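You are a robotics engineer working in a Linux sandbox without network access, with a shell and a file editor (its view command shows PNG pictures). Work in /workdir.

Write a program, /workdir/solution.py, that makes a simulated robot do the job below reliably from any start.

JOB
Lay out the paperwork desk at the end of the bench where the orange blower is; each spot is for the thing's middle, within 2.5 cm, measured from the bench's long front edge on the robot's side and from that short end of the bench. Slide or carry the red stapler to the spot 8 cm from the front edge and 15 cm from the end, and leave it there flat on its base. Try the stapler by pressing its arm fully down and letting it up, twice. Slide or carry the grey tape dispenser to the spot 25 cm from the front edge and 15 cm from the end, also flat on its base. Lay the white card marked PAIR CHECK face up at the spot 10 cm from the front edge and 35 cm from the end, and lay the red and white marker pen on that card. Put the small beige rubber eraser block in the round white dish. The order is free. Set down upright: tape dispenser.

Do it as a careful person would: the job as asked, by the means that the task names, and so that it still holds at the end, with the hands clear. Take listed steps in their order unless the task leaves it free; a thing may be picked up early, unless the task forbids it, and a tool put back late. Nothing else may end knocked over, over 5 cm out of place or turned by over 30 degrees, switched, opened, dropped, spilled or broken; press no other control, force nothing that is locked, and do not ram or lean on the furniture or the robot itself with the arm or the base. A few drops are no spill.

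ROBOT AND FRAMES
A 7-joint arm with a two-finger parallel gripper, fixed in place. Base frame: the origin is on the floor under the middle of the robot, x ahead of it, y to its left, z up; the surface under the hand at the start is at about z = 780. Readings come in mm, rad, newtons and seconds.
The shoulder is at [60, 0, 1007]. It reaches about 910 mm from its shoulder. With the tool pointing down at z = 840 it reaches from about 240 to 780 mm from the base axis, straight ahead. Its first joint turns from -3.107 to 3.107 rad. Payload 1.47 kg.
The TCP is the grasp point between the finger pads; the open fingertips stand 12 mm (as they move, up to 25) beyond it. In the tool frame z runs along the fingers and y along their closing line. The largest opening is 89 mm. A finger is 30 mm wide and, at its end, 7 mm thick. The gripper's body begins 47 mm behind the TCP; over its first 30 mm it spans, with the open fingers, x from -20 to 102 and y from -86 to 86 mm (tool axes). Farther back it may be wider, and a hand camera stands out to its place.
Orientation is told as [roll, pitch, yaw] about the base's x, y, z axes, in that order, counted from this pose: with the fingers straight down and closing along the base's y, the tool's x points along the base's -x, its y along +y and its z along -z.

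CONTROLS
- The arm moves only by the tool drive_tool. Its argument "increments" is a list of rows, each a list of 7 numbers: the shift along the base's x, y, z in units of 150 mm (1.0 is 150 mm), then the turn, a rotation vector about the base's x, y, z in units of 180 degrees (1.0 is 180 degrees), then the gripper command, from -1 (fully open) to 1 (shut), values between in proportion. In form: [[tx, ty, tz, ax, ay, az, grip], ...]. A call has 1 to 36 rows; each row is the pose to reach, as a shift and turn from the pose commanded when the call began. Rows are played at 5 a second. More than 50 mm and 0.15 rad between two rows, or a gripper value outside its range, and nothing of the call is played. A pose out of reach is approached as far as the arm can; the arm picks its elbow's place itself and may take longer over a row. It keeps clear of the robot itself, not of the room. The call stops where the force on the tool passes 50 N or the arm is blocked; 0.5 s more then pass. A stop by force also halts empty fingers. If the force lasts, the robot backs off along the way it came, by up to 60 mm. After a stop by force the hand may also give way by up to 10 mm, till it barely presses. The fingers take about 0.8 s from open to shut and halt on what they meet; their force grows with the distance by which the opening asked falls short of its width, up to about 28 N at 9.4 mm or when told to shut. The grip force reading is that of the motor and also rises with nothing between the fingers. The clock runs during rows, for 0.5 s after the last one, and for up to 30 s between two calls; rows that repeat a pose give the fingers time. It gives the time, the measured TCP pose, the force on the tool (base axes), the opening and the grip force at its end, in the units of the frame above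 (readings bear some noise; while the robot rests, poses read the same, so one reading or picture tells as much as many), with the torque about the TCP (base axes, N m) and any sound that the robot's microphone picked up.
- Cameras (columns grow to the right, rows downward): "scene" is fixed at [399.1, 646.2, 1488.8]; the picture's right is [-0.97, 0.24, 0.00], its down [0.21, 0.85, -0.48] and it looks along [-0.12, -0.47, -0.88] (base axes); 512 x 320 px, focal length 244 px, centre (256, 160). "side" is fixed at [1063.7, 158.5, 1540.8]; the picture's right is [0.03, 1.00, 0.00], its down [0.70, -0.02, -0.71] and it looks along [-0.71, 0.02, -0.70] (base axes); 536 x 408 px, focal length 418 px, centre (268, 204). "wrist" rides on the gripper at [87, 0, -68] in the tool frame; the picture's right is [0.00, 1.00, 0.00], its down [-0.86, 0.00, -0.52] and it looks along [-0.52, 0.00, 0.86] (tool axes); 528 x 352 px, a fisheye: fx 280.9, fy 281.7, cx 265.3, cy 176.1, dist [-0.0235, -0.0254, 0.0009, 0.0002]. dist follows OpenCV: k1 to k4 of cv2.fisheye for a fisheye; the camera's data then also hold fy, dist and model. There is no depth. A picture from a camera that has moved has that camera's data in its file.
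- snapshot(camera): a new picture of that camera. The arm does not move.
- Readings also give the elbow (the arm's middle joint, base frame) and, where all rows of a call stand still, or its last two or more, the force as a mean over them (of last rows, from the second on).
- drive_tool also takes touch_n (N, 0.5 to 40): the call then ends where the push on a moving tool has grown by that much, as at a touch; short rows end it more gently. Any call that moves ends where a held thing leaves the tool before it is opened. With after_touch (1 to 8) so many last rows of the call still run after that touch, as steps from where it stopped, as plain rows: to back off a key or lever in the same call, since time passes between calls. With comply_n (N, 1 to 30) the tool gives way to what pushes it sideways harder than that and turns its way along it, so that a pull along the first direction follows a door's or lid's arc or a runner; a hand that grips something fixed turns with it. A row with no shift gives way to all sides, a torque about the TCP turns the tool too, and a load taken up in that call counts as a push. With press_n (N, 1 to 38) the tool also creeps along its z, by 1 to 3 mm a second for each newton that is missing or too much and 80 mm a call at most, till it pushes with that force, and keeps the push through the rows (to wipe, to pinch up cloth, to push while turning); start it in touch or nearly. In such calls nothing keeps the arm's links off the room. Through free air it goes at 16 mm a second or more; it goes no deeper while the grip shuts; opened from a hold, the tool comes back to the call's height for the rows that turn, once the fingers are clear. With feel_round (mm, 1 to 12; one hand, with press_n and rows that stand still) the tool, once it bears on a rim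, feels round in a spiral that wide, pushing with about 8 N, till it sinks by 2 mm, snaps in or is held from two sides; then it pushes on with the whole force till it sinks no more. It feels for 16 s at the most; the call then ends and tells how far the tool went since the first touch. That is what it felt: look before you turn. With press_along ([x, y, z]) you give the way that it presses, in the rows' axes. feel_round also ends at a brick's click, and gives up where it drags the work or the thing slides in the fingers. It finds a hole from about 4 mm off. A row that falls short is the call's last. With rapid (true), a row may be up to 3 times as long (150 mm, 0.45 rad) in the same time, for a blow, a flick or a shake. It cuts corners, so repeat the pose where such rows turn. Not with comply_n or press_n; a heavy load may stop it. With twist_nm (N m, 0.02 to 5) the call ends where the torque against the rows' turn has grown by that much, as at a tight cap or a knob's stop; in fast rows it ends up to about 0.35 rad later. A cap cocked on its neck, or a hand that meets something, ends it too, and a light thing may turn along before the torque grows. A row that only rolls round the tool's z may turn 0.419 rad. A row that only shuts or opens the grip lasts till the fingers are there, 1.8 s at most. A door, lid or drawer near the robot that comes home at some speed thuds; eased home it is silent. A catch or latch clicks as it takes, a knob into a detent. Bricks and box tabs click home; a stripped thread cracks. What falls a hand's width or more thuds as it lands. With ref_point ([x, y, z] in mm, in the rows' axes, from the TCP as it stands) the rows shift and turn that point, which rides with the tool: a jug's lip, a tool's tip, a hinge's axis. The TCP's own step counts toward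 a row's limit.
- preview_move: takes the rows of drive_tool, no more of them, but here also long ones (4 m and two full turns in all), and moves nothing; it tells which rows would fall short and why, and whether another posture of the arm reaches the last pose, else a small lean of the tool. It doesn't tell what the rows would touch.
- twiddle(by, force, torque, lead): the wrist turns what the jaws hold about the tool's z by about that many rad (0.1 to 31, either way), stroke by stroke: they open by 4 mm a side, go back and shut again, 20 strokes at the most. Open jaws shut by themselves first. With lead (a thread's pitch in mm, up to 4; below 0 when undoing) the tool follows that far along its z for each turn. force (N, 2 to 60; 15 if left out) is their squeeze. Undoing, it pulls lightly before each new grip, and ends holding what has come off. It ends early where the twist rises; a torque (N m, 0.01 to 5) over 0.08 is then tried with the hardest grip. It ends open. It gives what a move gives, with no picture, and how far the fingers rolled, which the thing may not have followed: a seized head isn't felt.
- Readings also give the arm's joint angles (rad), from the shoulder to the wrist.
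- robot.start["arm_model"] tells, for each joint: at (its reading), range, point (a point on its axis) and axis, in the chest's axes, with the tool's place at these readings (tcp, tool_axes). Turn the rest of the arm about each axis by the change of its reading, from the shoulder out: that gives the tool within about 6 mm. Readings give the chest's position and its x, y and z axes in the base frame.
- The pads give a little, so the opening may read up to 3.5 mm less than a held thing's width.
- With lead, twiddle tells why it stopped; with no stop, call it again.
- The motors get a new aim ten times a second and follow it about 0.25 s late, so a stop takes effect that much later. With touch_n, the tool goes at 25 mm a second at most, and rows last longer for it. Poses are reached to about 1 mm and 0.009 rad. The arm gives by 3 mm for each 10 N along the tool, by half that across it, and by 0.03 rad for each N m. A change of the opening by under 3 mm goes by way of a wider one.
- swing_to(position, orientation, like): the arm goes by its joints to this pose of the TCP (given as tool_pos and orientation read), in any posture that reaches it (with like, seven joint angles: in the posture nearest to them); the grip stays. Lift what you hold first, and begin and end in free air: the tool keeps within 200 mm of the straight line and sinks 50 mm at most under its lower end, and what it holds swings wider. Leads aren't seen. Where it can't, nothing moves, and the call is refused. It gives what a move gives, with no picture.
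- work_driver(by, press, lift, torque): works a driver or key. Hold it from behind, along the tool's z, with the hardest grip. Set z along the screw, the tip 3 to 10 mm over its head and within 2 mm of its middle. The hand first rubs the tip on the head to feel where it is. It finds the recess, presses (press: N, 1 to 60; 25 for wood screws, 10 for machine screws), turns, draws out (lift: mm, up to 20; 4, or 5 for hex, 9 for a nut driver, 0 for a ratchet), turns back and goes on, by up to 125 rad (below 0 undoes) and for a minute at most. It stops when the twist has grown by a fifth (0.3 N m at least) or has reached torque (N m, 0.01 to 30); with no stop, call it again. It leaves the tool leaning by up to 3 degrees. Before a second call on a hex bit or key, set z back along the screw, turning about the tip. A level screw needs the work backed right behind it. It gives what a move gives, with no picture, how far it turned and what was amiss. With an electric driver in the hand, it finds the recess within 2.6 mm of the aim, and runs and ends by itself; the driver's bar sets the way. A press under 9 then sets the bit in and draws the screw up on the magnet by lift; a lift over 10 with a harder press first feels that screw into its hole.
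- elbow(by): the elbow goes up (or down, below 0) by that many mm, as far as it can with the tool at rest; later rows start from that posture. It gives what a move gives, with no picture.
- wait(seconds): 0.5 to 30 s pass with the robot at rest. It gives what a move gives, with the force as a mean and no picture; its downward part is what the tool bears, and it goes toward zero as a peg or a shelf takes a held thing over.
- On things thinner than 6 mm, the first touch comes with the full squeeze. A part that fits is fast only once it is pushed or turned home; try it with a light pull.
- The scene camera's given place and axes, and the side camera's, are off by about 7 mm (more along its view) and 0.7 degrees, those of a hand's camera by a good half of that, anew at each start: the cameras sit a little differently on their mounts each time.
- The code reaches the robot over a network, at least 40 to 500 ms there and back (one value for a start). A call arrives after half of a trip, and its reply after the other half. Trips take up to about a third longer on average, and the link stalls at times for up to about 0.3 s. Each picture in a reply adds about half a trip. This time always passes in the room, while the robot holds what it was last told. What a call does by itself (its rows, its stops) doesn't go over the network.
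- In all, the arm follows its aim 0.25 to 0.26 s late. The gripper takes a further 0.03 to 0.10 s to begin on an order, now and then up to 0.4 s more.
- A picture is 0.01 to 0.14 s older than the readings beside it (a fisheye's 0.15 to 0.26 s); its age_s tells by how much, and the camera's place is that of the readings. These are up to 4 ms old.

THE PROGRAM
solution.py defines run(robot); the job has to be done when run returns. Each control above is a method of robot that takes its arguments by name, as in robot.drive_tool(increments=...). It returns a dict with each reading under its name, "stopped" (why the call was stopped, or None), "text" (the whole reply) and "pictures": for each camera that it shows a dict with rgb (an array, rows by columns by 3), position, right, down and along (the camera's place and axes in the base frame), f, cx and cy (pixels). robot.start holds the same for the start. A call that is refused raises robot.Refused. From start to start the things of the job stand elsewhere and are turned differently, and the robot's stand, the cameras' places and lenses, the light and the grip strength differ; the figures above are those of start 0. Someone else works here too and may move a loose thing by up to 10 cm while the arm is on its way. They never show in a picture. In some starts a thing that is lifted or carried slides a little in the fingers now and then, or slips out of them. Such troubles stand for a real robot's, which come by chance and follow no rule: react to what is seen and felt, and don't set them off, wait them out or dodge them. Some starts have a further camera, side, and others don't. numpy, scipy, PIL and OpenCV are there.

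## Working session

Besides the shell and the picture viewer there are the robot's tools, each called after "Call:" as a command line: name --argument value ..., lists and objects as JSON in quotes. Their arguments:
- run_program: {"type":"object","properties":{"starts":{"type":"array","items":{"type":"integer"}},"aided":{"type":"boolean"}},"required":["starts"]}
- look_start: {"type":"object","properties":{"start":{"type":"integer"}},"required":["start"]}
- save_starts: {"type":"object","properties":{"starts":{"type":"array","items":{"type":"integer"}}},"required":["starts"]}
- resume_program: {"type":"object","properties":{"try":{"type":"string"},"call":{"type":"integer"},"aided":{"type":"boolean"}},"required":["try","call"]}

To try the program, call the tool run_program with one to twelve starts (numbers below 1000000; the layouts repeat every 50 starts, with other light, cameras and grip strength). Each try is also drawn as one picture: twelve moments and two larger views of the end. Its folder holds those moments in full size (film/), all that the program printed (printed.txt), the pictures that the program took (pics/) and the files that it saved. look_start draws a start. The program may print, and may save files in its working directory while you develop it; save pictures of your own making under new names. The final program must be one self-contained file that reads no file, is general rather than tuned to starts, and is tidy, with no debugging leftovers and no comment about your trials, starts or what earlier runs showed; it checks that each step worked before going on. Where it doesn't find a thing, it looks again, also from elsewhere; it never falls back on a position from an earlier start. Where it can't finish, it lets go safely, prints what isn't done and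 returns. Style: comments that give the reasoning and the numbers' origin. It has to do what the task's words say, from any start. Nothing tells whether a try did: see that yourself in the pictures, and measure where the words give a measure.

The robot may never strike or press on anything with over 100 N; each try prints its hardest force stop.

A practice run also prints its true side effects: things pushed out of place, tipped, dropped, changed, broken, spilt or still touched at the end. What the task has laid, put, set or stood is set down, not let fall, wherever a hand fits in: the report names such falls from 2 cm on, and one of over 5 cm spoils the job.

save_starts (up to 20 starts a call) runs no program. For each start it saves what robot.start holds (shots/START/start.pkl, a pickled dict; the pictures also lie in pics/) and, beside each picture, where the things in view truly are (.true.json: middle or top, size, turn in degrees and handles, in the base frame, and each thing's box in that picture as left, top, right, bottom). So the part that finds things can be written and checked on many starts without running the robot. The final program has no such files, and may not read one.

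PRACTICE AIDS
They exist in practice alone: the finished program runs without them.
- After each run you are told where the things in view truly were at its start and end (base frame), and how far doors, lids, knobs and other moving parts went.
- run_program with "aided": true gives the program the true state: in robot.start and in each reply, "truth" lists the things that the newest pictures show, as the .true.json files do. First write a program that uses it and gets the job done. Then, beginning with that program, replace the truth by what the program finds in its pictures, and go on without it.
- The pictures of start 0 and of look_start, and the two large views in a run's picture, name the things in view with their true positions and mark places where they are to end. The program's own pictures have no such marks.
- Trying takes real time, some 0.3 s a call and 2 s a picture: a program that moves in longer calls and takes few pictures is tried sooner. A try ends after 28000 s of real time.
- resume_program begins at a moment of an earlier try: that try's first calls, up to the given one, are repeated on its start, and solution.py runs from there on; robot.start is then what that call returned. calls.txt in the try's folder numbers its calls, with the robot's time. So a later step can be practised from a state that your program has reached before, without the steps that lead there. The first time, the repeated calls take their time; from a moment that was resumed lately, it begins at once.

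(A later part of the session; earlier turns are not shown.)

```bash
cd /workdir; echo == 158; head -60 runs/021_start158/dbg.txt | cut -c1-160 | tail -48; echo == 227;  grep -n "" runs/021_start227/dbg.txt | awk '/stand the stapler/{exit} {print}' | cut -c1-150 | tail -62
```

```text
== 158
    fit[6] tape dispenser [668, 141] yaw-45 s0.68 err [-1.   1.1] -0 z36
    fit[6] card [512, 181] yaw135 s1.00 err [0.1 0.9] 0 z1
    fit[6] marker pen [323, 216] yaw137 s0.85 err [-0.  -1.5] -1 z9
about to put the eraser in the dish
   choose_shove ('eraser', 0)
      #17 t38 drive r19 uv[246, 189] h159.3 rpy[0, 48, -113] w88.8 F[-0.18, -0.46, -0.35] j3 0.1   
    fit[7] eraser [189, 332] yaw157 s0.93 err [0.7 0.3] -0 z8
      #19 t40 drive r3 uv[246, 189] h159.4 rpy[0, 48, -113] w66.1 F[-0.1, -0.01, -0.26] j3 0.1   
      #20 t41 drive r4 uv[246, 190] h159.5 rpy[0, 48, -113] w66.1 F[0.09, -0.16, 0.0] j3 0.1   
      #21 t48 drive r33 uv[203, 296] h56.4 rpy[0, 48, -113] w66.1 F[-0.11, 0.32, -0.12] j3 0.2 {'touch_n': 2.5}  
    fit[8] eraser [190, 331] yaw157 s0.95 err [ 0.9 -1. ] 0 z8
   approach ('eraser', 'x=0 tips=3 width=56 opening=66 cost=9 turn=-270 tilt=48 y=0 firm=0', 'clear', 13.4)
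      #23 t52 drive r16 uv[192, 326] h29.2 rpy[0, 48, -113] w66.1 F[-0.05, -0.27, 0.08] j3 0.0 {'touch_n': 2.5}  
      #24 t54 drive r3 uv[192, 325] h29.5 rpy[0, 48, -113] w56.0 F[-0.16, 0.01, 0.1] j3 0.0   
   free_place ('eraser', [174, 274])
      #25 t56 drive r7 uv[178, 267] h39.5 rpy[0, 48, -113] w56.0 F[-0.36, 0.25, -0.17] j3 -0.1   
      #26 t57 drive r3 uv[177, 267] h42.1 rpy[0, 48, -113] w56.0 F[-0.45, 0.07, -0.4] j3 -0.1   
      #27 t60 drive r15 uv[176, 268] h29.4 rpy[0, 48, -113] w56.0 F[0.0, -0.1, 0.6] j3 -0.1 {'touch_n': 2} TOUCH 
      #28 t61 drive r3 uv[176, 268] h29.4 rpy[0, 48, -113] w61.1 F[-0.11, -0.01, -0.06] j3 -0.1   
      #29 t64 drive r10 uv[231, 132] h157.7 rpy[0, 48, -113] w61.1 F[-0.03, -0.19, 0.14] j3 -0.3   
      #30 t65 drive r3 uv[231, 132] h158.6 rpy[0, 48, -113] w88.5 F[-0.21, -0.06, 0.12] j3 -0.3   
    fit[9] eraser [173, 275] yaw157 s0.88 err [0.2 1.3] -0 z8
about to put the eraser in the dish
   choose_shove ('eraser', 0)
      #32 t69 drive r33 uv[201, 202] h164.9 rpy[0, 24, -69] w88.5 F[0.3, 0.9, -0.1] j3 -1.1   
    fit[10] eraser [173, 274] yaw157 s0.94 err [0.1 0.5] -0 z8
      #34 t70 drive r18 uv[199, 201] h165.3 rpy[0, 24, -68] w88.5 F[-0.7, 0.7, -0.2] j3 -1.1   
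    fit[11] eraser [172, 273] yaw157 s0.94 err [-1.4  0.5] -0 z8
      #36 t72 drive r3 uv[200, 202] h165.3 rpy[0, 24, -68] w56.0 F[-0.02, -0.02, 0.01] j3 -1.1   
      #37 t73 drive r18 uv[200, 201] h165.2 rpy[0, 24, -68] w56.0 F[0.0, -0.4, 0.3] j3 -1.1   
      #38 t74 drive r29 uv[198, 201] h164.2 rpy[0, 24, -68] w56.0 F[0.5, -0.6, 0.0] j3 -1.1 {'touch_n': 2.5}  
      #39 t76 drive r3 uv[199, 201] h164.2 rpy[0, 24, -68] w88.6 F[-0.08, -0.04, 0.08] j3 -1.1   
    fit[12] eraser [173, 274] yaw156 s0.94 err [-0.1  0.5] -1 z8
      #41 t77 drive r18 uv[199, 200] h163.5 rpy[0, 24, -68] w88.6 F[0.2, 0.3, 0.3] j3 -1.1   
    fit[13] eraser [173, 275] yaw157 s0.94 err [0.1 1. ] -0 z8
      #43 t78 drive r18 uv[198, 199] h163.6 rpy[1, 23, -68] w88.6 F[-0.2, 0.2, 0.3] j3 -1.1   
    fit[14] eraser [174, 275] yaw157 s0.94 err [1.  0.2] -0 z8
      #45 t80 drive r3 uv[198, 199] h163.7 rpy[1, 23, -68] w49.8 F[-0.03, 0.1, -0.22] j3 -1.1   
      #46 t80 drive r18 uv[197, 199] h163.1 rpy[1, 23, -68] w49.8 F[0.5, 0.8, -0.3] j3 -1.1   
      #47 t81 drive r30 uv[198, 198] h161.6 rpy[1, 23, -68] w49.8 F[0.6, 0.4, -1.0] j3 -1.1 {'touch_n': 2.5}  
      #48 t83 drive r3 uv[197, 198] h161.9 rpy[1, 23, -68] w88.7 F[-0.21, -0.07, -0.1] j3 -1.1   
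    fit[15] eraser [173, 275] yaw157 s0.94 err [0.  0.6] -0 z8
      #50 t84 drive r18 uv[196, 198] h161.8 rpy[1, 23, -68] w88.7 F[-0.7, -0.4, 0.2] j3 -1.1   
    fit[16] eraser [173, 274] yaw157 s0.94 err [-0.3  0.6] -0 z8
      #52 t85 drive r18 uv[196, 197] h161.9 rpy[1, 23, -67] w88.7 F[0.0, -0.1, 0.8] j3 -1.1   
    fit[17] eraser [174, 274] yaw157 s0.93 err [0.2 0.4] -0 z8
      #54 t87 drive r3 uv[196, 197] h162.0 rpy[1, 23, -67] w50.0 F[0.03, 0.07, 0.0] j3 -1.1   
      #55 t88 drive r18 uv[195, 196] h161.8 rpy[1, 23, -67] w50.0 F[-0.1, 0.6, -0.5] j3 -1.1   
== 227
10:    fit[6] eraser [339, 143] yaw-3 s0.90 err [-1.  -0.5] -0 z8
11:    fit[6] dish [118, 269] yaw0 s0.95 err [-0.8  0. ] 0 z23
12:    fit[6] stapler [722, 49] yaw-45 s0.98 err [-1.5  0.2] -0 z16
13:    fit[6] tape dispenser [708, 126] yaw-45 s0.68 err [-1.   0.8] 0 z36
14:    fit[6] card [619, 205] yaw135 s1.00 err [-0.6  0.2] 0 z1
15:    fit[6] marker pen [350, 231] yaw-45 s0.88 err [-0.   1.5] -0 z9
16:about to put the eraser in the dish
17:   choose_shove ('eraser', 0)
18:      #17 t46 drive r33 uv[339, 144] h160.7 rpy[0, 0, 177] w88.8 F[-0.12, -0.22, -0.06] j3 0.7   
19:    fit[7] eraser [340, 143] yaw-4 s0.92 err [-0.9 -0.8] -1 z8
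20:      #19 t49 drive r3 uv[339, 144] h160.8 rpy[0, 0, 177] w56.2 F[-0.1, 0.0, -0.1] j3 0.7   
21:      #20 t51 drive r4 uv[339, 144] h160.8 rpy[0, 0, 177] w56.2 F[0.12, -0.09, -0.33] j3 0.7   
22:      #21 t57 drive r24 uv[340, 143] h54.5 rpy[0, 0, 177] w56.2 F[0.23, 0.07, 0.34] j3 0.8 {'touch_n': 2.5}  
23:    fit[8] eraser [340, 144] yaw176 s0.94 err [-0.2 -1. ] -1 z8
24:   approach ('eraser', 'x=0 tips=3 width=40 opening=56 cost=0 turn=-180 tilt=0 y=0 firm=1', 'clear', 27.6)
25:      #23 t61 drive r12 uv[339, 143] h27.0 rpy[0, 0, 176] w56.2 F[-0.13, -0.08, -0.01] j3 0.8 {'touch_n': 2.5}  
26:      #24 t62 drive r3 uv[339, 143] h27.1 rpy[0, 0, 176] w40.0 F[-0.21, -0.06, -0.02] j3 0.8   
27:      #25 t68 drive r26 uv[118, 270] h85.1 rpy[0, 0, 180] w40.0 F[0.22, 0.17, -0.16] j3 0.8   
28:      #26 t70 drive r3 uv[117, 269] h86.1 rpy[0, 0, 180] w40.0 F[0.01, -0.08, -0.1] j3 0.8   
29:    fit[9] dish [118, 268] yaw0 s0.69 err [-1.1 -1.1] 0 z23
30:      #28 t79 drive r36 uv[117, 269] h36.2 rpy[0, 0, -180] w40.0 F[0.01, -0.14, -0.34] j3 0.8 {'touch_n': 2}  
31:      #29 t81 drive r3 uv[117, 269] h36.3 rpy[0, 0, -180] w45.0 F[-0.03, 0.22, -0.38] j3 0.8   
32:      #30 t83 drive r7 uv[119, 270] h160.5 rpy[0, 0, -180] w45.0 F[-0.24, -0.12, 0.26] j3 0.8   
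33:      #31 t85 drive r3 uv[119, 270] h160.3 rpy[0, 0, -180] w88.9 F[-0.02, 0.17, 0.03] j3 0.8   
34:    fit[10] eraser [116, 266] yaw-1 s1.00 err [-4.1 -0.5] -1 z16
35:about to stand the tape dispenser on its spot
36:   arrange ([152, 243], -5, 'dish', [100, 300], 'home', [118, 269], 'gap', 3)
37:      #33 t88 drive r4 uv[116, 269] h160.3 rpy[0, 0, -180] w88.9 F[0.15, 0.03, -0.17] j3 0.8   
38:    fit[11] dish [118, 268] yaw0 s0.88 err [-1.4 -0.6] 0 z23
39:      #35 t90 drive r3 uv[116, 268] h159.6 rpy[0, 0, -180] w30.2 F[-0.01, -0.11, 0.03] j3 0.8   
40:      #36 t92 drive r4 uv[118, 268] h159.7 rpy[0, 0, 180] w30.2 F[0.41, 0.01, 0.18] j3 0.8   
41:      #37 t97 drive r18 uv[117, 267] h83.4 rpy[0, 0, -180] w30.2 F[0.26, -0.2, -0.17] j3 0.8 {'touch_n': 2.5}  
42:    fit[12] dish [118, 268] yaw0 s0.76 err [-1.4 -1.1] 0 z23
43:   approach ('dish', 'x=0 tips=29 width=52 opening=30 cost=0 turn=-180 tilt=0 y=0 firm=1', 'clear', 21.4)
44:      #39 t101 drive r13 uv[118, 268] h52.0 rpy[0, 0, -180] w30.2 F[-0.05, -0.05, -0.24] j3 0.8 {'touch_n': 2.5}  
45:      #40 t102 drive r3 uv[118, 268] h52.0 rpy[0, 0, -180] w50.8 F[0.13, 0.24, -0.22] j3 0.8   
46:      #41 t107 drive r18 uv[94, 323] h51.9 rpy[0, 0, 180] w50.8 F[-0.24, 0.08, -2.24] j3 0.7 {'touch_n': 12}  
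47:      #42 t109 drive r3 uv[94, 324] h52.9 rpy[0, 0, 180] w30.0 F[-0.29, -0.17, -0.01] j3 0.7   
48:      #43 t111 drive r7 uv[93, 324] h169.3 rpy[0, 0, 180] w30.0 F[0.19, -0.03, 0.53] j3 0.8   
49:      #44 t113 drive r3 uv[93, 324] h169.1 rpy[0, 0, 180] w88.6 F[-0.08, 0.12, 0.15] j3 0.8   
50:    fit[13] dish [94, 322] yaw0 s0.91 err [-1.6 -0.7] 0 z23
51:   choose_shove ('tape dispenser', 0)
52:      #46 t121 drive r31 uv[708, 126] h158.4 rpy[0, 0, 135] w88.6 F[0.36, -0.14, -0.01] j3 0.4   
53:    fit[14] tape dispenser [710, 125] yaw-45 s0.85 err [ 0.  -1.4] -0 z36
54:      #48 t124 drive r3 uv[708, 126] h158.5 rpy[0, 0, 135] w72.0 F[0.01, 0.04, 0.11] j3 0.4   
55:      #49 t126 drive r4 uv[710, 125] h159.4 rpy[0, 0, 135] w72.0 F[0.05, -0.02, -0.23] j3 0.4   
56:      #50 t129 drive r13 uv[711, 124] h109.0 rpy[0, 0, 135] w72.0 F[-0.11, 0.11, 0.24] j3 0.4 {'touch_n': 2.5}  
57:    fit[15] tape dispenser [711, 125] yaw-45 s0.76 err [ 1.  -1.5] 0 z36
58:   approach ('tape dispenser', 'x=0 tips=20 width=58 opening=72 cost=2 turn=-540 tilt=0 y=0 firm=1', 'clear', 6.2)
59:      #52 t136 drive r25 uv[710, 125] h42.4 rpy[0, 0, 135] w72.0 F[-0.15, 0.03, 0.01] j3 0.4 {'touch_n': 2.5}  
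60:      #53 t138 drive r3 uv[710, 126] h42.7 rpy[0, 0, 135] w58.1 F[0.11, 1.02, 1.49] j3 0.4   
61:      #54 t141 drive r12 uv[577, 122] h53.6 rpy[0, 0, 135] w58.1 F[-0.19, 0.44, -5.89] j3 0.4   
62:      #55 t145 drive r12 uv[449, 138] h53.3 rpy[0, 0, 135] w58.1 F[0.04, 0.15, -6.28] j3 0.6   
63:      #56 t148 drive r15 uv[302, 163] h54.3 rpy[0, 0, 135] w58.1 F[-0.27, 0.05, -5.83] j3 0.7   
64:      #57 t152 drive r13 uv[180, 204] h51.1 rpy[0, 0, 135] w58.1 F[0.16, 0.27, -6.17] j3 0.8   
65:      #58 t156 drive r14 uv[152, 245] h55.2 rpy[0, 0, 175] w58.1 F[0.11, -0.01, -5.99] j3 0.8   
66:      #59 t157 drive r3 uv[152, 243] h54.3 rpy[0, 0, 175] w58.1 F[0.26, -0.05, -6.0] j3 0.8   
67:      #60 t160 drive r14 uv[152, 243] h42.9 rpy[0, 0, 175] w58.1 F[-0.5, -1.7, -2.0] j3 0.8 {'touch_n': 8.1} TOUCH 
68:      #61 t162 drive r3 uv[151, 243] h42.7 rpy[0, 0, 175] w65.5 F[0.05, -0.16, -0.71] j3 0.8   
69:      #62 t164 drive r7 uv[152, 243] h162.0 rpy[0, 0, 175] w65.5 F[-0.14, -0.36, 0.47] j3 0.9   
70:      #63 t166 drive r3 uv[152, 243] h161.9 rpy[0, 0, 175] w88.9 F[0.05, -0.15, 0.19] j3 0.9   
71:    fit[16] tape dispenser [153, 243] yaw-5 s0.86 err [ 0.4 -1.3] -0 z36
```

```bash
cd /workdir; ls; ls dev; wc -l dev/v*.py; ls runs | tail -30
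```

```text
dev
pics
runs
shots
solution.py
start0
view
build.py
cal.pkl
col.py
common.py
d.txt
data.py
dbg.py
exlib.py
pic.py
replay.py
s.txt
show.py
survey_prog.py
t1.py
t10.py
t11.py
t12.py
t13.py
t14.py
t15.py
t16.py
t17.py
t18.py
t19.py
t2.py
t20.py
t21.py
t3.py
t4.py
t5.py
t6.py
t7.py
t8.py
t9.py
tmp.pkl
v1.py
v2.py
v2_old.py
v3.py
v3_b.py
v4.py
v4_b.py
v4_old.py
v5.py
v5_b.py
v5_old.py
   300 dev/v1.py
   311 dev/v2.py
   289 dev/v2_old.py
    77 dev/v3.py
    72 dev/v3_b.py
   293 dev/v4.py
   284 dev/v4_b.py
   255 dev/v4_old.py
   658 dev/v5.py
   592 dev/v5_b.py
   483 dev/v5_old.py
  3614 total
015_start124
015_start154
015_start176
015_start57
015_start65
015_start67
016_start113
016_start161
016_start176
016_start226
017_start113
018_start113
018_start161
018_start201
018_start226
019_start62
020_start114
020_start119
020_start124
020_start161
020_start226
020_start62
021_start114
021_start128
021_start158
021_start166
021_start227
021_start279
021_start59
021_start73
```

```bash
cd /workdir/dev; cat v1.py v2.py
```

```text
"""Lays out the paperwork desk: stapler, tape dispenser, card, pen and eraser.

Everything is found with the wrist camera. Lengths are in mm, angles in degrees
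and places in the base frame unless a comment says otherwise.
"""
from copy import copy
from dataclasses import dataclass, replace
from itertools import combinations, product

import cv2
import numpy as np
from scipy import ndimage, sparse
from scipy.optimize import least_squares
from scipy.sparse.csgraph import dijkstra
from scipy.spatial import cKDTree
from scipy.spatial.transform import Rotation

# ------------------------------------------------------------------ geometry

BENCH_Z = 780.0                       # as told; the survey measures it again
TOOL_DOWN = np.diag([-1.0, 1.0, -1.0])
CAMERA_IN_TOOL = np.array([87.0, 0.0, -68.0])
FULL_OPENING = 88.7


def unit(angle):
    return np.array([np.cos(np.radians(angle)), np.sin(np.radians(angle))])


def heading(vector):
    return float(np.degrees(np.arctan2(vector[1], vector[0])))


def wrap(angle, period=360):
    return (angle + period / 2) % period - period / 2


def distance(a, b):
    return np.linalg.norm(a - b, axis=-1)


def turn_z(angle):
    c, s = unit(angle)
    return np.array([[c, -s, 0.0], [s, c, 0.0], [0.0, 0.0, 1.0]])


def tool_axes(yaw, tilt=0.0):
    """Tool turned by yaw and leant about its closing line; at a tilt of 30 the
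    camera looks straight down."""
    return Rotation.from_euler("ZY", [yaw, tilt], degrees=True).as_matrix() @ TOOL_DOWN


def box(xs, ys, zs):
    return np.array(list(product(xs, ys, zs)), float)


def tip_length(opening):
    """How far the fingertips stand beyond the TCP: they ride on 55 mm links,
    from the told 12 mm when open to 25 mm half shut."""
    return np.sqrt(55.0 ** 2 - (opening / 2 - 9.0) ** 2) - 29.5


def finger_boxes(opening):
    """The finger on the tool's +y side from its tip to its knuckle, as (x, y, z) spans in
    the tool frame. Like the palm's, the sizes were felt out against the bench's edge."""
    y, tip = opening / 2, tip_length(opening)
    return [((-15, 15), (y, y + 7.5), (tip - 9, tip)),
            ((-15, 15), (y, y + 14.3), (tip - 42, tip - 9)),
            ((-15, 15), (y, y + 22), (tip - 49, tip - 42)),
            ((-15, 15), (y, y + 31), (tip - 57, tip - 49)),
            ((-16, 16), (20, 53 + 0.8 * y), (-85, tip - 57))]


# The palm, the camera's bracket, the camera, and the round flange as two boxes.
PALM_BOXES = [((-24, 30), (0, 45), (-80, -47)),
              ((30, 88), (0, 20), (-110, -52)),
              ((88, 108), (0, 20), (-110, -68)),
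              ((-56, 56), (0, 30), (-110, -80)),
              ((-42, 42), (0, 57), (-110, -80))]


# ------------------------------------------------------------------ pictures

# Colours as (log R/G, log G/B) less the same of the bench top, which takes out
# the lamp's strength and the camera's colour cast. Measured on the things.
COLOURS = {"bench": (0.0, 0.0), "grey": (-0.25, -0.17), "beige": (-0.16, 0.09),
           "tape": (-0.17, 0.22), "red": (0.50, -0.14), "orange": (0.40, 0.80)}


class Picture:
    """A wrist picture with its fisheye geometry and its colour classes."""

    def __init__(self, data, opening, mount):
        self.data = data
        self.mount = mount            # shared: the camera's shift and turn on its bracket
        self.told_axes = np.array([data["right"], data["down"], data["along"]], float)
        self.focal = np.array([data["f"], data["fy"]], float)
        self.centre = np.array([data["cx"], data["cy"]], float)
        self.remount()
        self.valid = self._unobstructed(opening)
        self._classify()

    def remount(self, mount=None):
        mount = self.mount if mount is None else mount
        self.origin = self.data["position"] + mount[:3] @ self.told_axes
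        self.axes = Rotation.from_rotvec(mount[3:]).as_matrix() @ self.told_axes

    def _lens(self, q):
        r = np.hypot(q[..., 0], q[..., 1]) + 1e-9
        angle = np.minimum(np.arctan2(r, q[..., 2]), 1.45)    # the lens model folds beyond
        k1, k2, k3, k4 = self.data["dist"]
        t = angle * angle
        bent = angle * (1 + t * (k1 + t * (k2 + t * (k3 + t * k4))))
        return q[..., :2] * (bent / r)[..., None] * self.focal + self.centre

    def pixels(self, points):
        return self._lens((points - self.origin) @ self.axes.T)

    def slant(self, xy, z):
        """Tangent of the angle off the vertical at which these places are seen."""
        return distance(xy, self.origin[:2]) / (self.origin[2] - z)

    def on_plane(self, pixels, z):
        """Where the rays of these pixels meet the level plane at z."""
        flat = (np.asarray(pixels, float).reshape(-1, 1, 2) - self.centre) / self.focal
        flat = cv2.fisheye.undistortPoints(flat, np.eye(3), np.array(self.data["dist"], float))
        rays = np.c_[flat[:, 0], np.ones(len(flat))] @ self.axes
        along = (z - self.origin[2]) / np.minimum(rays[:, 2], -1e-3)
        return self.origin[:2] + rays[:, :2] * along[:, None]

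    @staticmethod
    def sample(layer, pixels):
        """Reads a layer at a 2-D array of pixels; 0 outside the picture."""
        return cv2.remap(layer, pixels.astype(np.float32), None, cv2.INTER_LINEAR)

    def shows(self, thing):
        """Whether a thing would be in plain view: steeply from above, and nearly all of it."""
        return (self.slant(thing.xy, thing.z) < 0.7
                and self.sample(self.valid, self.pixels(thing.body())[None]).mean() > 0.85)

    def without(self, things):
        """The same picture with all that these things may hide counted as unseen."""
        masked = copy(self)
        masked.valid = self.valid.copy()
        for thing in things:
            hull = cv2.convexHull(self.pixels(thing.bounds()).astype(np.int32))
            cv2.fillConvexPoly(masked.valid, hull, 0)
        masked.layers = {name: layer * masked.valid for name, layer in self.layers.items()}
        return masked

    def _unobstructed(self, opening):
        """1 where the room shows: inside the fisheye's circle and beside the fingers."""
        rows, cols = self.data["rgb"].shape[:2]
        valid = np.zeros((rows, cols), np.uint8)
        cv2.circle(valid, tuple(int(c) for c in self.centre), 262, 1, -1)
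        valid[-20:] = 0               # the gripper's body shows along the lower edge
        camera_in_tool = np.array([[0, 1, 0], [-0.856, 0, -0.517], [-0.517, 0, 0.856]])
        for spans, side in product(finger_boxes(opening), (1, -1)):
            corners = box(*[(low - 3, high + 3) for low, high in spans]) * [1, side, 1]
            outline = self._lens((corners - CAMERA_IN_TOOL) @ camera_in_tool.T - self.mount[:3])
            cv2.fillConvexPoly(valid, cv2.convexHull(outline.astype(np.int32)), 0)
        return valid.astype(np.float32)

    def _classify(self):
        # The 4 grey levels added keep the grain of dark pixels from looking like colour.
        logs = np.log(cv2.GaussianBlur(self.data["rgb"].astype(np.float32), (0, 0), 0.7) + 4)
        chroma = logs[..., :2] - logs[..., 1:]
        # The bench top is the commonest mildly warm colour in any picture of it.
        warm = ((np.abs(chroma - 0.24) < 0.18).all(-1) & (logs[..., 1] > np.log(60))
                & (self.valid > 0))
        bench = np.array([0.25, 0.21])
        for radius in (0.2, 0.08, 0.05, 0.04):
            near = warm & (np.linalg.norm(chroma - bench, axis=-1) < radius)
            if near.any():
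                bench = np.median(chroma[near], axis=0)
        chroma = (chroma - bench).astype(np.float32)
        light = logs[..., 1] - (np.median(logs[..., 1][near]) if near.any() else 0.0)
        far = {name: np.linalg.norm(chroma - np.float32(colour), axis=-1)
               for name, colour in COLOURS.items()}

        def nearer(*names):
            """0 to 1, and 0.5 where another colour is as near as one of these."""
            own = np.min([far[n] for n in names], axis=0)
            other = np.min([far[n] for n in far if n not in names], axis=0)
            return np.clip(0.5 + (other - own) / 0.16, 0, 1)

        def brighter(level):
            return np.clip(0.5 + (light - level) / 0.3, 0, 1)

        # The floor, the shoe box and the stapler's base are under half as bright as
        # the bench; white things in shade are still two thirds as bright.
        lit = brighter(-0.9)
        layers = {
            "bench": nearer("bench") * lit,
            "red": nearer("red"),
            "orange": nearer("orange"),
            "beige": nearer("beige", "tape") * lit,
            "tape": nearer("tape") * lit,
            "grey": nearer("grey", "beige", "tape"),
            "white": nearer("grey") * brighter(-0.55),
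            "paper": nearer("grey") * brighter(0.0),
        }
        self.layers = {name: (layer * self.valid).astype(np.float32)
                       for name, layer in layers.items()}
        # Grey upright faces mirror the bench's colour, so "surely bare bench" asks for
        # a close match; gaps as small as the top's flecks are filled again.
        bare = (far["bench"] < 0.075) & (light > -0.55) & (self.valid > 0)
        gaps, _ = ndimage.label(~bare)
        bare |= np.bincount(gaps.ravel())[gaps] < 60
        # Small islands are things of the bench's colour, such as the shoes' insoles.
        islands, _ = ndimage.label(ndimage.binary_opening(bare, iterations=2))
        self.layers["bare"] = np.float32((islands > 0) & (np.bincount(islands.ravel())[islands] > 2500))
        self.layers["grain"] = (logs[..., 1] - cv2.GaussianBlur(logs[..., 1], (0, 0), 4))


class Grid:
    """A level raster over all that the arm can reach; rows run along y."""

    def __init__(self, step, low=(-150.0, -450.0), high=(950.0, 850.0)):
        self.step, self.low = step, np.array(low, float)
        self.xy = np.stack(np.meshgrid(*[np.arange(a, b, step) for a, b in zip(low, high)]), -1)

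    def pixels(self, picture, z):
        return picture.pixels(np.dstack([self.xy, np.full(self.xy.shape[:2], z)]))

    def places(self, cells):
        return self.low + np.asarray(cells, float) * self.step

    def cells(self, xy):
        """(rows, columns) of the cells nearest to these places."""
        cells = np.rint((xy - self.low) / self.step).astype(int)
        rows, cols = self.xy.shape[:2]
        return np.clip(cells[..., 1], 0, rows - 1), np.clip(cells[..., 0], 0, cols - 1)

    def heights(self, points):
        """The highest of the points in each cell; -1000 where there is none."""
        heights = np.full(self.xy.shape[:2], -1000.0)
        inside = ((points[:, :2] > self.low) & (points[:, :2] < self.xy[-1, -1])).all(axis=1)
        np.maximum.at(heights, self.cells(points[inside, :2]), points[inside, 2])
        return heights


def match_flecks(pictures, z):
    """Pairs of pixels, in two pictures each, that show the same fleck of the bench top."""
    grid = Grid(1.5)
    half, reach = 10, 10              # cells: 3 cm patches, sought within the mount's error
    plans = []
    for picture in pictures:
        pixels = grid.pixels(picture, z)
        bench = picture.sample(picture.layers["bench"], pixels) > 0.3
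        bench &= picture.slant(grid.xy, z) < 0.9
        clear = cv2.erode(bench.astype(np.uint8), np.ones((2 * half + 5,) * 2, np.uint8),
                          borderValue=0)
        plans.append((picture.sample(picture.layers["grain"], pixels), clear))
    matches = []
    for i, j in combinations(range(len(pictures)), 2):
        (one, clear_one), (two, clear_two) = plans[i], plans[j]
        flecks = cv2.goodFeaturesToTrack(one, 40, 0.05, 12, mask=clear_one & clear_two)
        pairs = []
        for col, row in ([] if flecks is None else flecks[:, 0].astype(int)):
            wide = half + reach
            if min(col, row) < wide or row + wide >= one.shape[0] or col + wide >= one.shape[1]:
                continue
            fit = cv2.matchTemplate(two[row - wide:row + wide + 1, col - wide:col + wide + 1],
                                    one[row - half:row + half + 1, col - half:col + half + 1],
                                    cv2.TM_CCOEFF_NORMED)
            _, best, _, (x, y) = cv2.minMaxLoc(fit)
            if best > 0.75 and 0 < x < 2 * reach and 0 < y < 2 * reach:
                shift = [x + peak(fit[y, x - 1:x + 2]) - reach, y + peak(fit[y - 1:y + 2, x]) - reach]
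                pairs.append([(col, row), (col + shift[0], row + shift[1])])
        if pairs:
            points = np.dstack([grid.places(pairs), np.full((len(pairs), 2), z)])
            matches.append((pictures[i], pictures[i].pixels(points[:, 0]),
                            pictures[j], pictures[j].pixels(points[:, 1])))
    return matches


def peak(three):
    """Offset of the top of the parabola through three samples."""
    return 0.5 * (three[0] - three[2]) / min(three[0] - 2 * three[1] + three[2], -1e-9)


def calibrate(pictures, mount):
    """Finds how the camera really sits, and the bench's height, by making the flecks
    of the bench top coincide between differently turned views. Returns that height."""
    matches = match_flecks(pictures, BENCH_Z)
    told_error = np.array([4.0, 4.0, 4.0, 0.007, 0.007, 0.007, 3.0])

    def misfit(x):
        for picture in pictures:
            picture.remount(x[:6])
        apart = [(a.on_plane(in_a, BENCH_Z + x[6]) - b.on_plane(in_b, BENCH_Z + x[6])).ravel()
                 for a, in_a, b, in_b in matches]
        return np.concatenate(apart + [x / told_error])

    fit = least_squares(misfit, np.zeros(7), x_scale=told_error, loss="soft_l1", f_scale=0.7)
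    mount[:] = fit.x[:6]
    for picture in pictures:
        picture.remount()
    return BENCH_Z + fit.x[6]
from v1 import *
# --------------------------------------------------------------------- bench


@dataclass
class Bench:
    corner: np.ndarray                # where the front edge meets the blower's end
    along: np.ndarray                 # along the front edge, away from that end
    inward: np.ndarray                # square to the front edge, away from the robot
    z: float

    def spot(self, from_end, from_front):
        return self.corner + from_end * self.along + from_front * self.inward

    def margins(self, xy):
        """Distances from the end and from the front edge."""
        return (xy - self.corner) @ np.array([self.along, self.inward]).T


def mosaic(grid, pictures, layer, z):
    """Mean of a layer over the pictures, as seen from straight above and true for
    level z, and how much it was seen. Steep views count more than slanting ones."""
    total = np.zeros(grid.xy.shape[:2], np.float32)
    seen = np.zeros_like(total)
    for picture in pictures:
        pixels = grid.pixels(picture, z)
        weight = (1 + picture.slant(grid.xy, z).astype(np.float32) ** 2) ** -3
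        total += weight * picture.sample(picture.layers[layer], pixels)
        seen += weight * picture.sample(picture.valid, pixels)
    return total / np.maximum(seen, 1e-6), seen > 0.02


def crossings(profiles, offsets):
    """For each profile, the offset nearest to 0 at which it falls through 0.5, or nan."""
    before, after = profiles[:, :-1] - 0.5, profiles[:, 1:] - 0.5
    falls = (before > 0) & (after <= 0)
    at = offsets[:-1] + np.diff(offsets) * before / np.where(falls, before - after, 1)
    best = np.argmin(np.where(falls, np.abs(at), np.inf), axis=1)
    return np.where(falls.any(axis=1), at[np.arange(len(at)), best], np.nan)


def rough_bench(pictures, z):
    """The front edge is the longest straight border of the bench's colour that has the
    robot outside it; the end is the border square to it that is nearest to the blower."""
    grid = Grid(4.0)
    colour, seen = mosaic(grid, pictures, "bench", z)
    patches, count = ndimage.label((colour > 0.5) & seen)
    orange, _ = mosaic(grid, pictures, "orange", z + 50)      # top of the blower's foot
    blower = grid.xy[ndimage.binary_opening((orange > 0.5) & seen, iterations=3)]
    if not count or not len(blower):
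        return None
    top = ndimage.binary_fill_holes(patches == 1 + np.argmax(np.bincount(patches.ravel())[1:]))
    border = grid.xy[top & ndimage.binary_dilation(~top & seen)]

    def outer_edge(inward):
        """How many border cells lie on the outermost line across this direction."""
        depth = border @ inward
        levels = np.percentile(depth, 0.5) + np.arange(0, 30, 2.0)
        counts = (np.abs(depth - levels[:, None]) < 4).sum(axis=1)
        return counts.max(), levels[np.argmax(counts)]

    lines = [(*outer_edge(unit(angle)), angle) for angle in np.arange(-90, 90.1, 0.5)]
    support, front, angle = max(line for line in lines if line[1] > 0)
    inward = unit(angle)
    ends = [(*outer_edge(unit(angle + side)), angle + side) for side in (-90, 90)]
    end_support, end, end_angle = min(
        ends, key=lambda e: abs(np.median(blower @ unit(e[2])) - e[1]))
    if min(support, end_support) < 25:                        # under about 15 cm of edge
        return None
    return Bench(front * inward + end * unit(end_angle), unit(end_angle), inward, z)


def refine_bench(bench, pictures):
    """Fits both edges to the pictures taken from over the top, where its side is hidden."""
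    offsets = np.arange(-14.0, 14.1, 1.0)
    found = [[], []]
    for picture, edge in product(pictures, (0, 1)):
        inward, along = (bench.along, bench.inward) if edge == 0 else (bench.inward, bench.along)
        if bench.margins(picture.origin[:2])[edge] < 20:
            continue
        line = bench.corner + np.arange(15, (400, 800)[edge], 8.0)[:, None] * along
        xy = line[:, None] - offsets[:, None] * inward
        pixels = picture.pixels(np.dstack([xy, np.full(xy.shape[:2], bench.z)]))
        at = crossings(picture.sample(picture.layers["bench"], pixels), offsets)
        steep = picture.slant(line, bench.z) < 1
        good = np.isfinite(at) & steep & (picture.sample(picture.valid, pixels).min(axis=1) > 0.9)
        found[edge].extend(line[good] - at[good, None] * inward)
    if min(map(len, found)) < 10:
        return bench

    def moved(x):
        turn = turn_z(x[2])[:2, :2]
        return Bench(bench.corner + x[:2], turn @ bench.along, turn @ bench.inward, bench.z)

    def misfit(x):
        return np.concatenate([moved(x).margins(np.array(found[e]))[:, e] for e in (0, 1)])

    return moved(least_squares(misfit, np.zeros(3), loss="cauchy", f_scale=1.0).x)


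# -------------------------------------------------------------------- things


def loft(*stations):
    """Corners of a bar along x, from stations of (x, half width, low z, high z). Points
    are added between them, since the fisheye bends long straight edges."""
    stations = np.array(stations, float)
    xs = np.union1d(stations[:, 0], np.arange(stations[0, 0], stations[-1, 0], 15.0))
    width, low, high = (np.interp(xs, stations[:, 0], stations[:, k]) for k in (1, 2, 3))
    return np.vstack([np.c_[xs, side * width, z] for side in (-1, 1) for z in (low, high)])


def ring(radius, z, step=15):
    return np.array([[*(radius * unit(a)), z] for a in range(0, 360, step)])


def rod(start, end, radius):
    """A cylinder along x, with its axis 9 mm over the bench as the pen's is."""
    return np.vstack([ring(radius, x)[::2, [2, 0, 1]] + [0, 0, 9]
                      for x in np.linspace(start, end, 4)])


def tops(*blocks):
    """Points 4 mm apart on blocks of (from x, to x, half width, height)."""
    def spread(low, high):
        return np.linspace(low, high, int((high - low) / 4) + 2)
    return np.vstack([box(spread(a, b), spread(-half, half), [top]) for a, b, half, top in blocks])


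@dataclass(eq=False)
class Kind:
    """What a thing looks like, measured on wrist pictures from all sides. Its x is its
    length, with the origin on the bench under its middle."""
    name: str
    size: tuple                       # length, width, height
    parts: list                       # (colour layer, corners of a convex piece)
    period: int                       # the turn after which it looks the same; 0 if round
    sure: float                       # a fit's least score; look-alikes stay under it
    body: np.ndarray                  # points all over its top, for keeping clear of it
    hollow: float = 0.0               # share of its width, in the middle, of any colour


TAPE_ROLL = np.vstack([ring(28.5, y)[:, [0, 2, 1]] + [28, 0, 43] for y in (-8, 8)])
STAPLER = Kind(
    "stapler", (150, 38, 57),
    [("red", loft((-67, 9, 53, 55), (-62, 14.5, 50, 56), (-45, 17, 47, 56), (0, 17.5, 39, 50.5),
                  (44, 17, 30.5, 43), (67, 15, 27, 39), (72.5, 10, 31, 37)))],
    360, 0.6, tops((-75, 0, 19, 57), (0, 75, 19, 50)))
DISPENSER = Kind(
    "tape dispenser", (150, 58, 72),
    [("tape", TAPE_ROLL[TAPE_ROLL[:, 2] > 29]),
     ("tape", loft((-63, 8, 59, 59), (0, 8, 66, 66))),
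     ("grey", loft((-73, 28, 19, 56), (-58, 27, 19, 56), (30, 27, 19, 52), (72, 28, 9, 28)))],
    360, 0.35, tops((-75, -55, 29, 54), (-55, 75, 29, 46), (-60, -15, 10, 64), (-15, 58, 10, 72)))
CARD = Kind("card", (127, 76, 2), [("paper", loft((-63.5, 38, 2, 2), (63.5, 38, 2, 2)))],
            180, 0.7, tops((-63.5, 63.5, 38, 2)))
PEN = Kind("marker pen", (135, 20, 18),
           [("red", rod(23, 67, 9)), ("white", rod(-58, 21, 8)), ("red", rod(-67, -60, 8))],
           360, 0.52, tops((-67.5, 67.5, 9, 18)))
ERASER = Kind("eraser", (56, 40, 16), [("beige", loft((-28, 20, 4, 16), (28, 20, 4, 16)))],
              180, 0.56, tops((-28, 28, 20, 16)))
DISH = Kind("dish", (90, 90, 46), [("white", np.vstack([ring(45, 45), ring(43, 30)]))],
            0, 0.64, np.vstack([ring(radius, 46, 5) for radius in range(5, 46, 5)]), hollow=0.85)
KINDS = (ERASER, DISH, STAPLER, DISPENSER, CARD, PEN)


@dataclass
class Thing:
    kind: Kind
    xy: np.ndarray
    yaw: float
    z: float                          # of what it lies on
    score: float = 0.0                # share of its outline that the pictures bear out

    def world(self, points):
        return points @ turn_z(self.yaw).T + [*self.xy, self.z]

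    def body(self):
        return self.world(self.kind.body)

    def bounds(self):
        """Corners of a box round it, with 4 mm to spare."""
        length, width, height = self.kind.size
        return self.world(box(np.linspace(-1, 1, 5) * (length / 2 + 4),
                              (-width / 2 - 4, width / 2 + 4), (0, height)))

    def ahead(self, way):
        return replace(self, xy=self.xy + way * unit(self.yaw))

    def gap(self, xy):
        """Distance of places from its outline in plan; below 0 inside."""
        if not self.kind.period:
            return distance(xy, self.xy) - self.kind.size[0] / 2
        beyond = np.abs((xy - self.xy) @ turn_z(self.yaw)[:2, :2]) - np.array(self.kind.size[:2]) / 2
        return np.linalg.norm(np.maximum(beyond, 0), axis=-1) + np.minimum(beyond.max(axis=-1), 0)

    def gap_to(self, other):
        return self.gap(other.body()[:, :2]).min()

    def differs(self, other, by):
        """Whether its middle or its ends lie more than that far from where the other's do."""
        turn = wrap(self.yaw - other.yaw, self.kind.period) if self.kind.period else 0
        return max(distance(self.xy, other.xy), abs(np.radians(turn)) * self.kind.size[0] / 2) > by


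def outline(thing, corners, picture):
    """Points all round a piece's outline in a picture, in the thing's own frame, with the
    outward normals in pixels."""
    hull = cv2.convexHull(picture.pixels(thing.world(corners)).astype(np.float32),
                          returnPoints=False)[:, 0]
    loop = corners[np.append(hull, hull[0])]
    pixels = picture.pixels(thing.world(loop))
    sides = np.diff(pixels, axis=0)
    run = np.append(0, np.cumsum(np.linalg.norm(sides, axis=1)))
    at = np.linspace(0, run[-1], int(np.clip(run[-1] / 3, 6, 120)), endpoint=False) + 0.01
    side = sides[np.clip(np.searchsorted(run, at) - 1, 0, len(sides) - 1)]
    normals = side[:, ::-1] * [1, -1] / (np.linalg.norm(side, axis=1, keepdims=True) + 1e-9)
    return np.stack([np.interp(at, run, loop[:, k]) for k in range(3)], axis=1), normals


def fit_outline(thing, pictures):
    """Shifts and turns a guess till its outline lies on the colours' edges. The score is
    the share of the outline that does, less where a colour is missing inside it. Stretches
    that can't show, like the white pen's on the white card, count for little."""
    kind = thing.kind
    depths = kind.hollow + (1 - kind.hollow) * np.array([0.4, 0.75])[:, None, None]
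    top = thing.world(np.array([0, 0, kind.size[2]]))
    for reach in (9, 6, 4, 3):
        offsets = np.arange(-reach, reach + 0.1, 1.0)
        nudged = [replace(thing, xy=thing.xy + d[:2], yaw=thing.yaw + d[2]) for d in np.eye(3)]
        rows, profiles, shown = [], [], []
        filled = {layer: [0.0] for layer, _ in kind.parts}
        for picture in pictures:
            # Close up, several pixels count as one, as the shapes are only true to 2 mm.
            pixel = max(1.0, 220 / distance(picture.origin, top))
            share = []
            for layer, corners in kind.parts:
                points, normals = outline(thing, corners, picture)
                pixels = picture.pixels(thing.world(points))
                lines = pixels[:, None] + pixel * offsets[:, None] * normals[:, None]
                valid = picture.sample(picture.valid, lines).min(axis=1) > 0.9
                profiles.append(picture.sample(picture.layers[layer], lines)[valid])
                shifts = np.stack([picture.pixels(t.world(points)) - pixels for t in nudged], 1)
                rows.append((shifts * normals[:, None]).sum(axis=2)[valid] / pixel)
                inner = pixels.mean(axis=0) + depths * (pixels - pixels.mean(axis=0))
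                filled[layer].extend(picture.sample(picture.layers[layer], inner)[:, valid].ravel())
                share.extend(valid)
            shown.append(np.mean(share))
        rows, profiles = np.vstack(rows), np.vstack(profiles)
        gaps = crossings(profiles, offsets)
        found = np.isfinite(gaps)
        if found.sum() < 10 or max(shown) < 0.4:
            return replace(thing, score=0.0)
        rows, step = rows[found], np.zeros(3)
        for _ in range(5):            # reweighted, so that a neighbour's edge doesn't pull
            weighted = rows / (1 + ((gaps[found] - rows @ step) / (reach / 4)) ** 2)[:, None]
            step = np.linalg.solve(weighted.T @ rows + 0.05 * np.eye(3), weighted.T @ gaps[found])
        thing = replace(thing, xy=thing.xy + step[:2], yaw=thing.yaw + step[2] * bool(kind.period))
    hits = np.sum(np.abs(gaps[found] - rows @ step) < 2.0)
    blended = np.sum(profiles.min(axis=1) > 0.5) if kind is PEN else 0
    fill = min(0.6, *map(np.mean, filled.values())) / 0.6
    return replace(thing, score=fill * hits / (len(gaps) - 0.75 * blended))


def guesses(kind, pictures, z, grid, count=4):
    """The places and turns at which a thing's plan view matches the colours best."""
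    span = int(max(kind.size) / 2 / grid.step) + 6

    def stencil(plan):
        hull = cv2.convexHull(np.rint(plan + span).astype(np.int32))
        return cv2.fillConvexPoly(np.zeros((2 * span + 1,) * 2, np.float32), hull, 1.0)

    views = []
    for layer, corners in kind.parts:
        colour, seen = mosaic(grid, pictures, layer, z + np.percentile(corners[:, 2], 70))
        views.append((colour - 0.5) * seen)
    best = np.full(grid.xy.shape[:2], -9.0, np.float32)
    best_yaw = np.zeros_like(best)
    for yaw in range(0, kind.period or 1, 6 if kind is PEN else 10):
        match, area = 0.0, 0.0
        for view, (_, corners) in zip(views, kind.parts):
            plan = (corners @ turn_z(yaw).T)[:, :2] / grid.step
            inside = stencil(plan)
            around = cv2.dilate(inside, np.ones((7, 7))) - inside
            if kind.hollow:
                inside -= stencil(plan * kind.hollow)
            kernel = inside - around * inside.sum() / around.sum()
            weight = np.sqrt(inside.sum())
            match = match + cv2.filter2D(view, -1, kernel / weight, borderType=cv2.BORDER_CONSTANT)
            area += weight
        better = match / area > best
        best[better], best_yaw[better] = (match / area)[better], yaw
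    peaks = np.argwhere((best == ndimage.maximum_filter(best, size=11)) & (best > 0.25))
    peaks = sorted(map(tuple, peaks), key=lambda cell: -best[cell])[:count]
    flips = (0, 180) if kind.period == 360 else (0,)
    return [Thing(kind, grid.xy[cell], float(best_yaw[cell]) + flip, z) for cell in peaks for flip in flips]


def find(kind, pictures, bench, grid, known=None):
    """The best fit of a thing on the bench, or None if none is convincing. Views more than
    50 degrees off the vertical don't count. Where it was last seen, a little less will do."""
    best, best_merit = None, kind.sure
    for guess in [known] * bool(known) + guesses(kind, pictures, bench.z, grid):
        steep = [picture for picture in pictures if picture.slant(guess.xy, bench.z) < 0.9]
        steep = steep or [picture for picture in pictures if picture.slant(guess.xy, bench.z) < 1.2]
        if steep and bench.margins(guess.xy).min() > 0:
            fit = fit_outline(guess, steep)
            merit = fit.score + 0.12 * bool(known and not fit.differs(known, 8))
            if merit >= best_merit:
                best, best_merit = fit, merit
    return best
```

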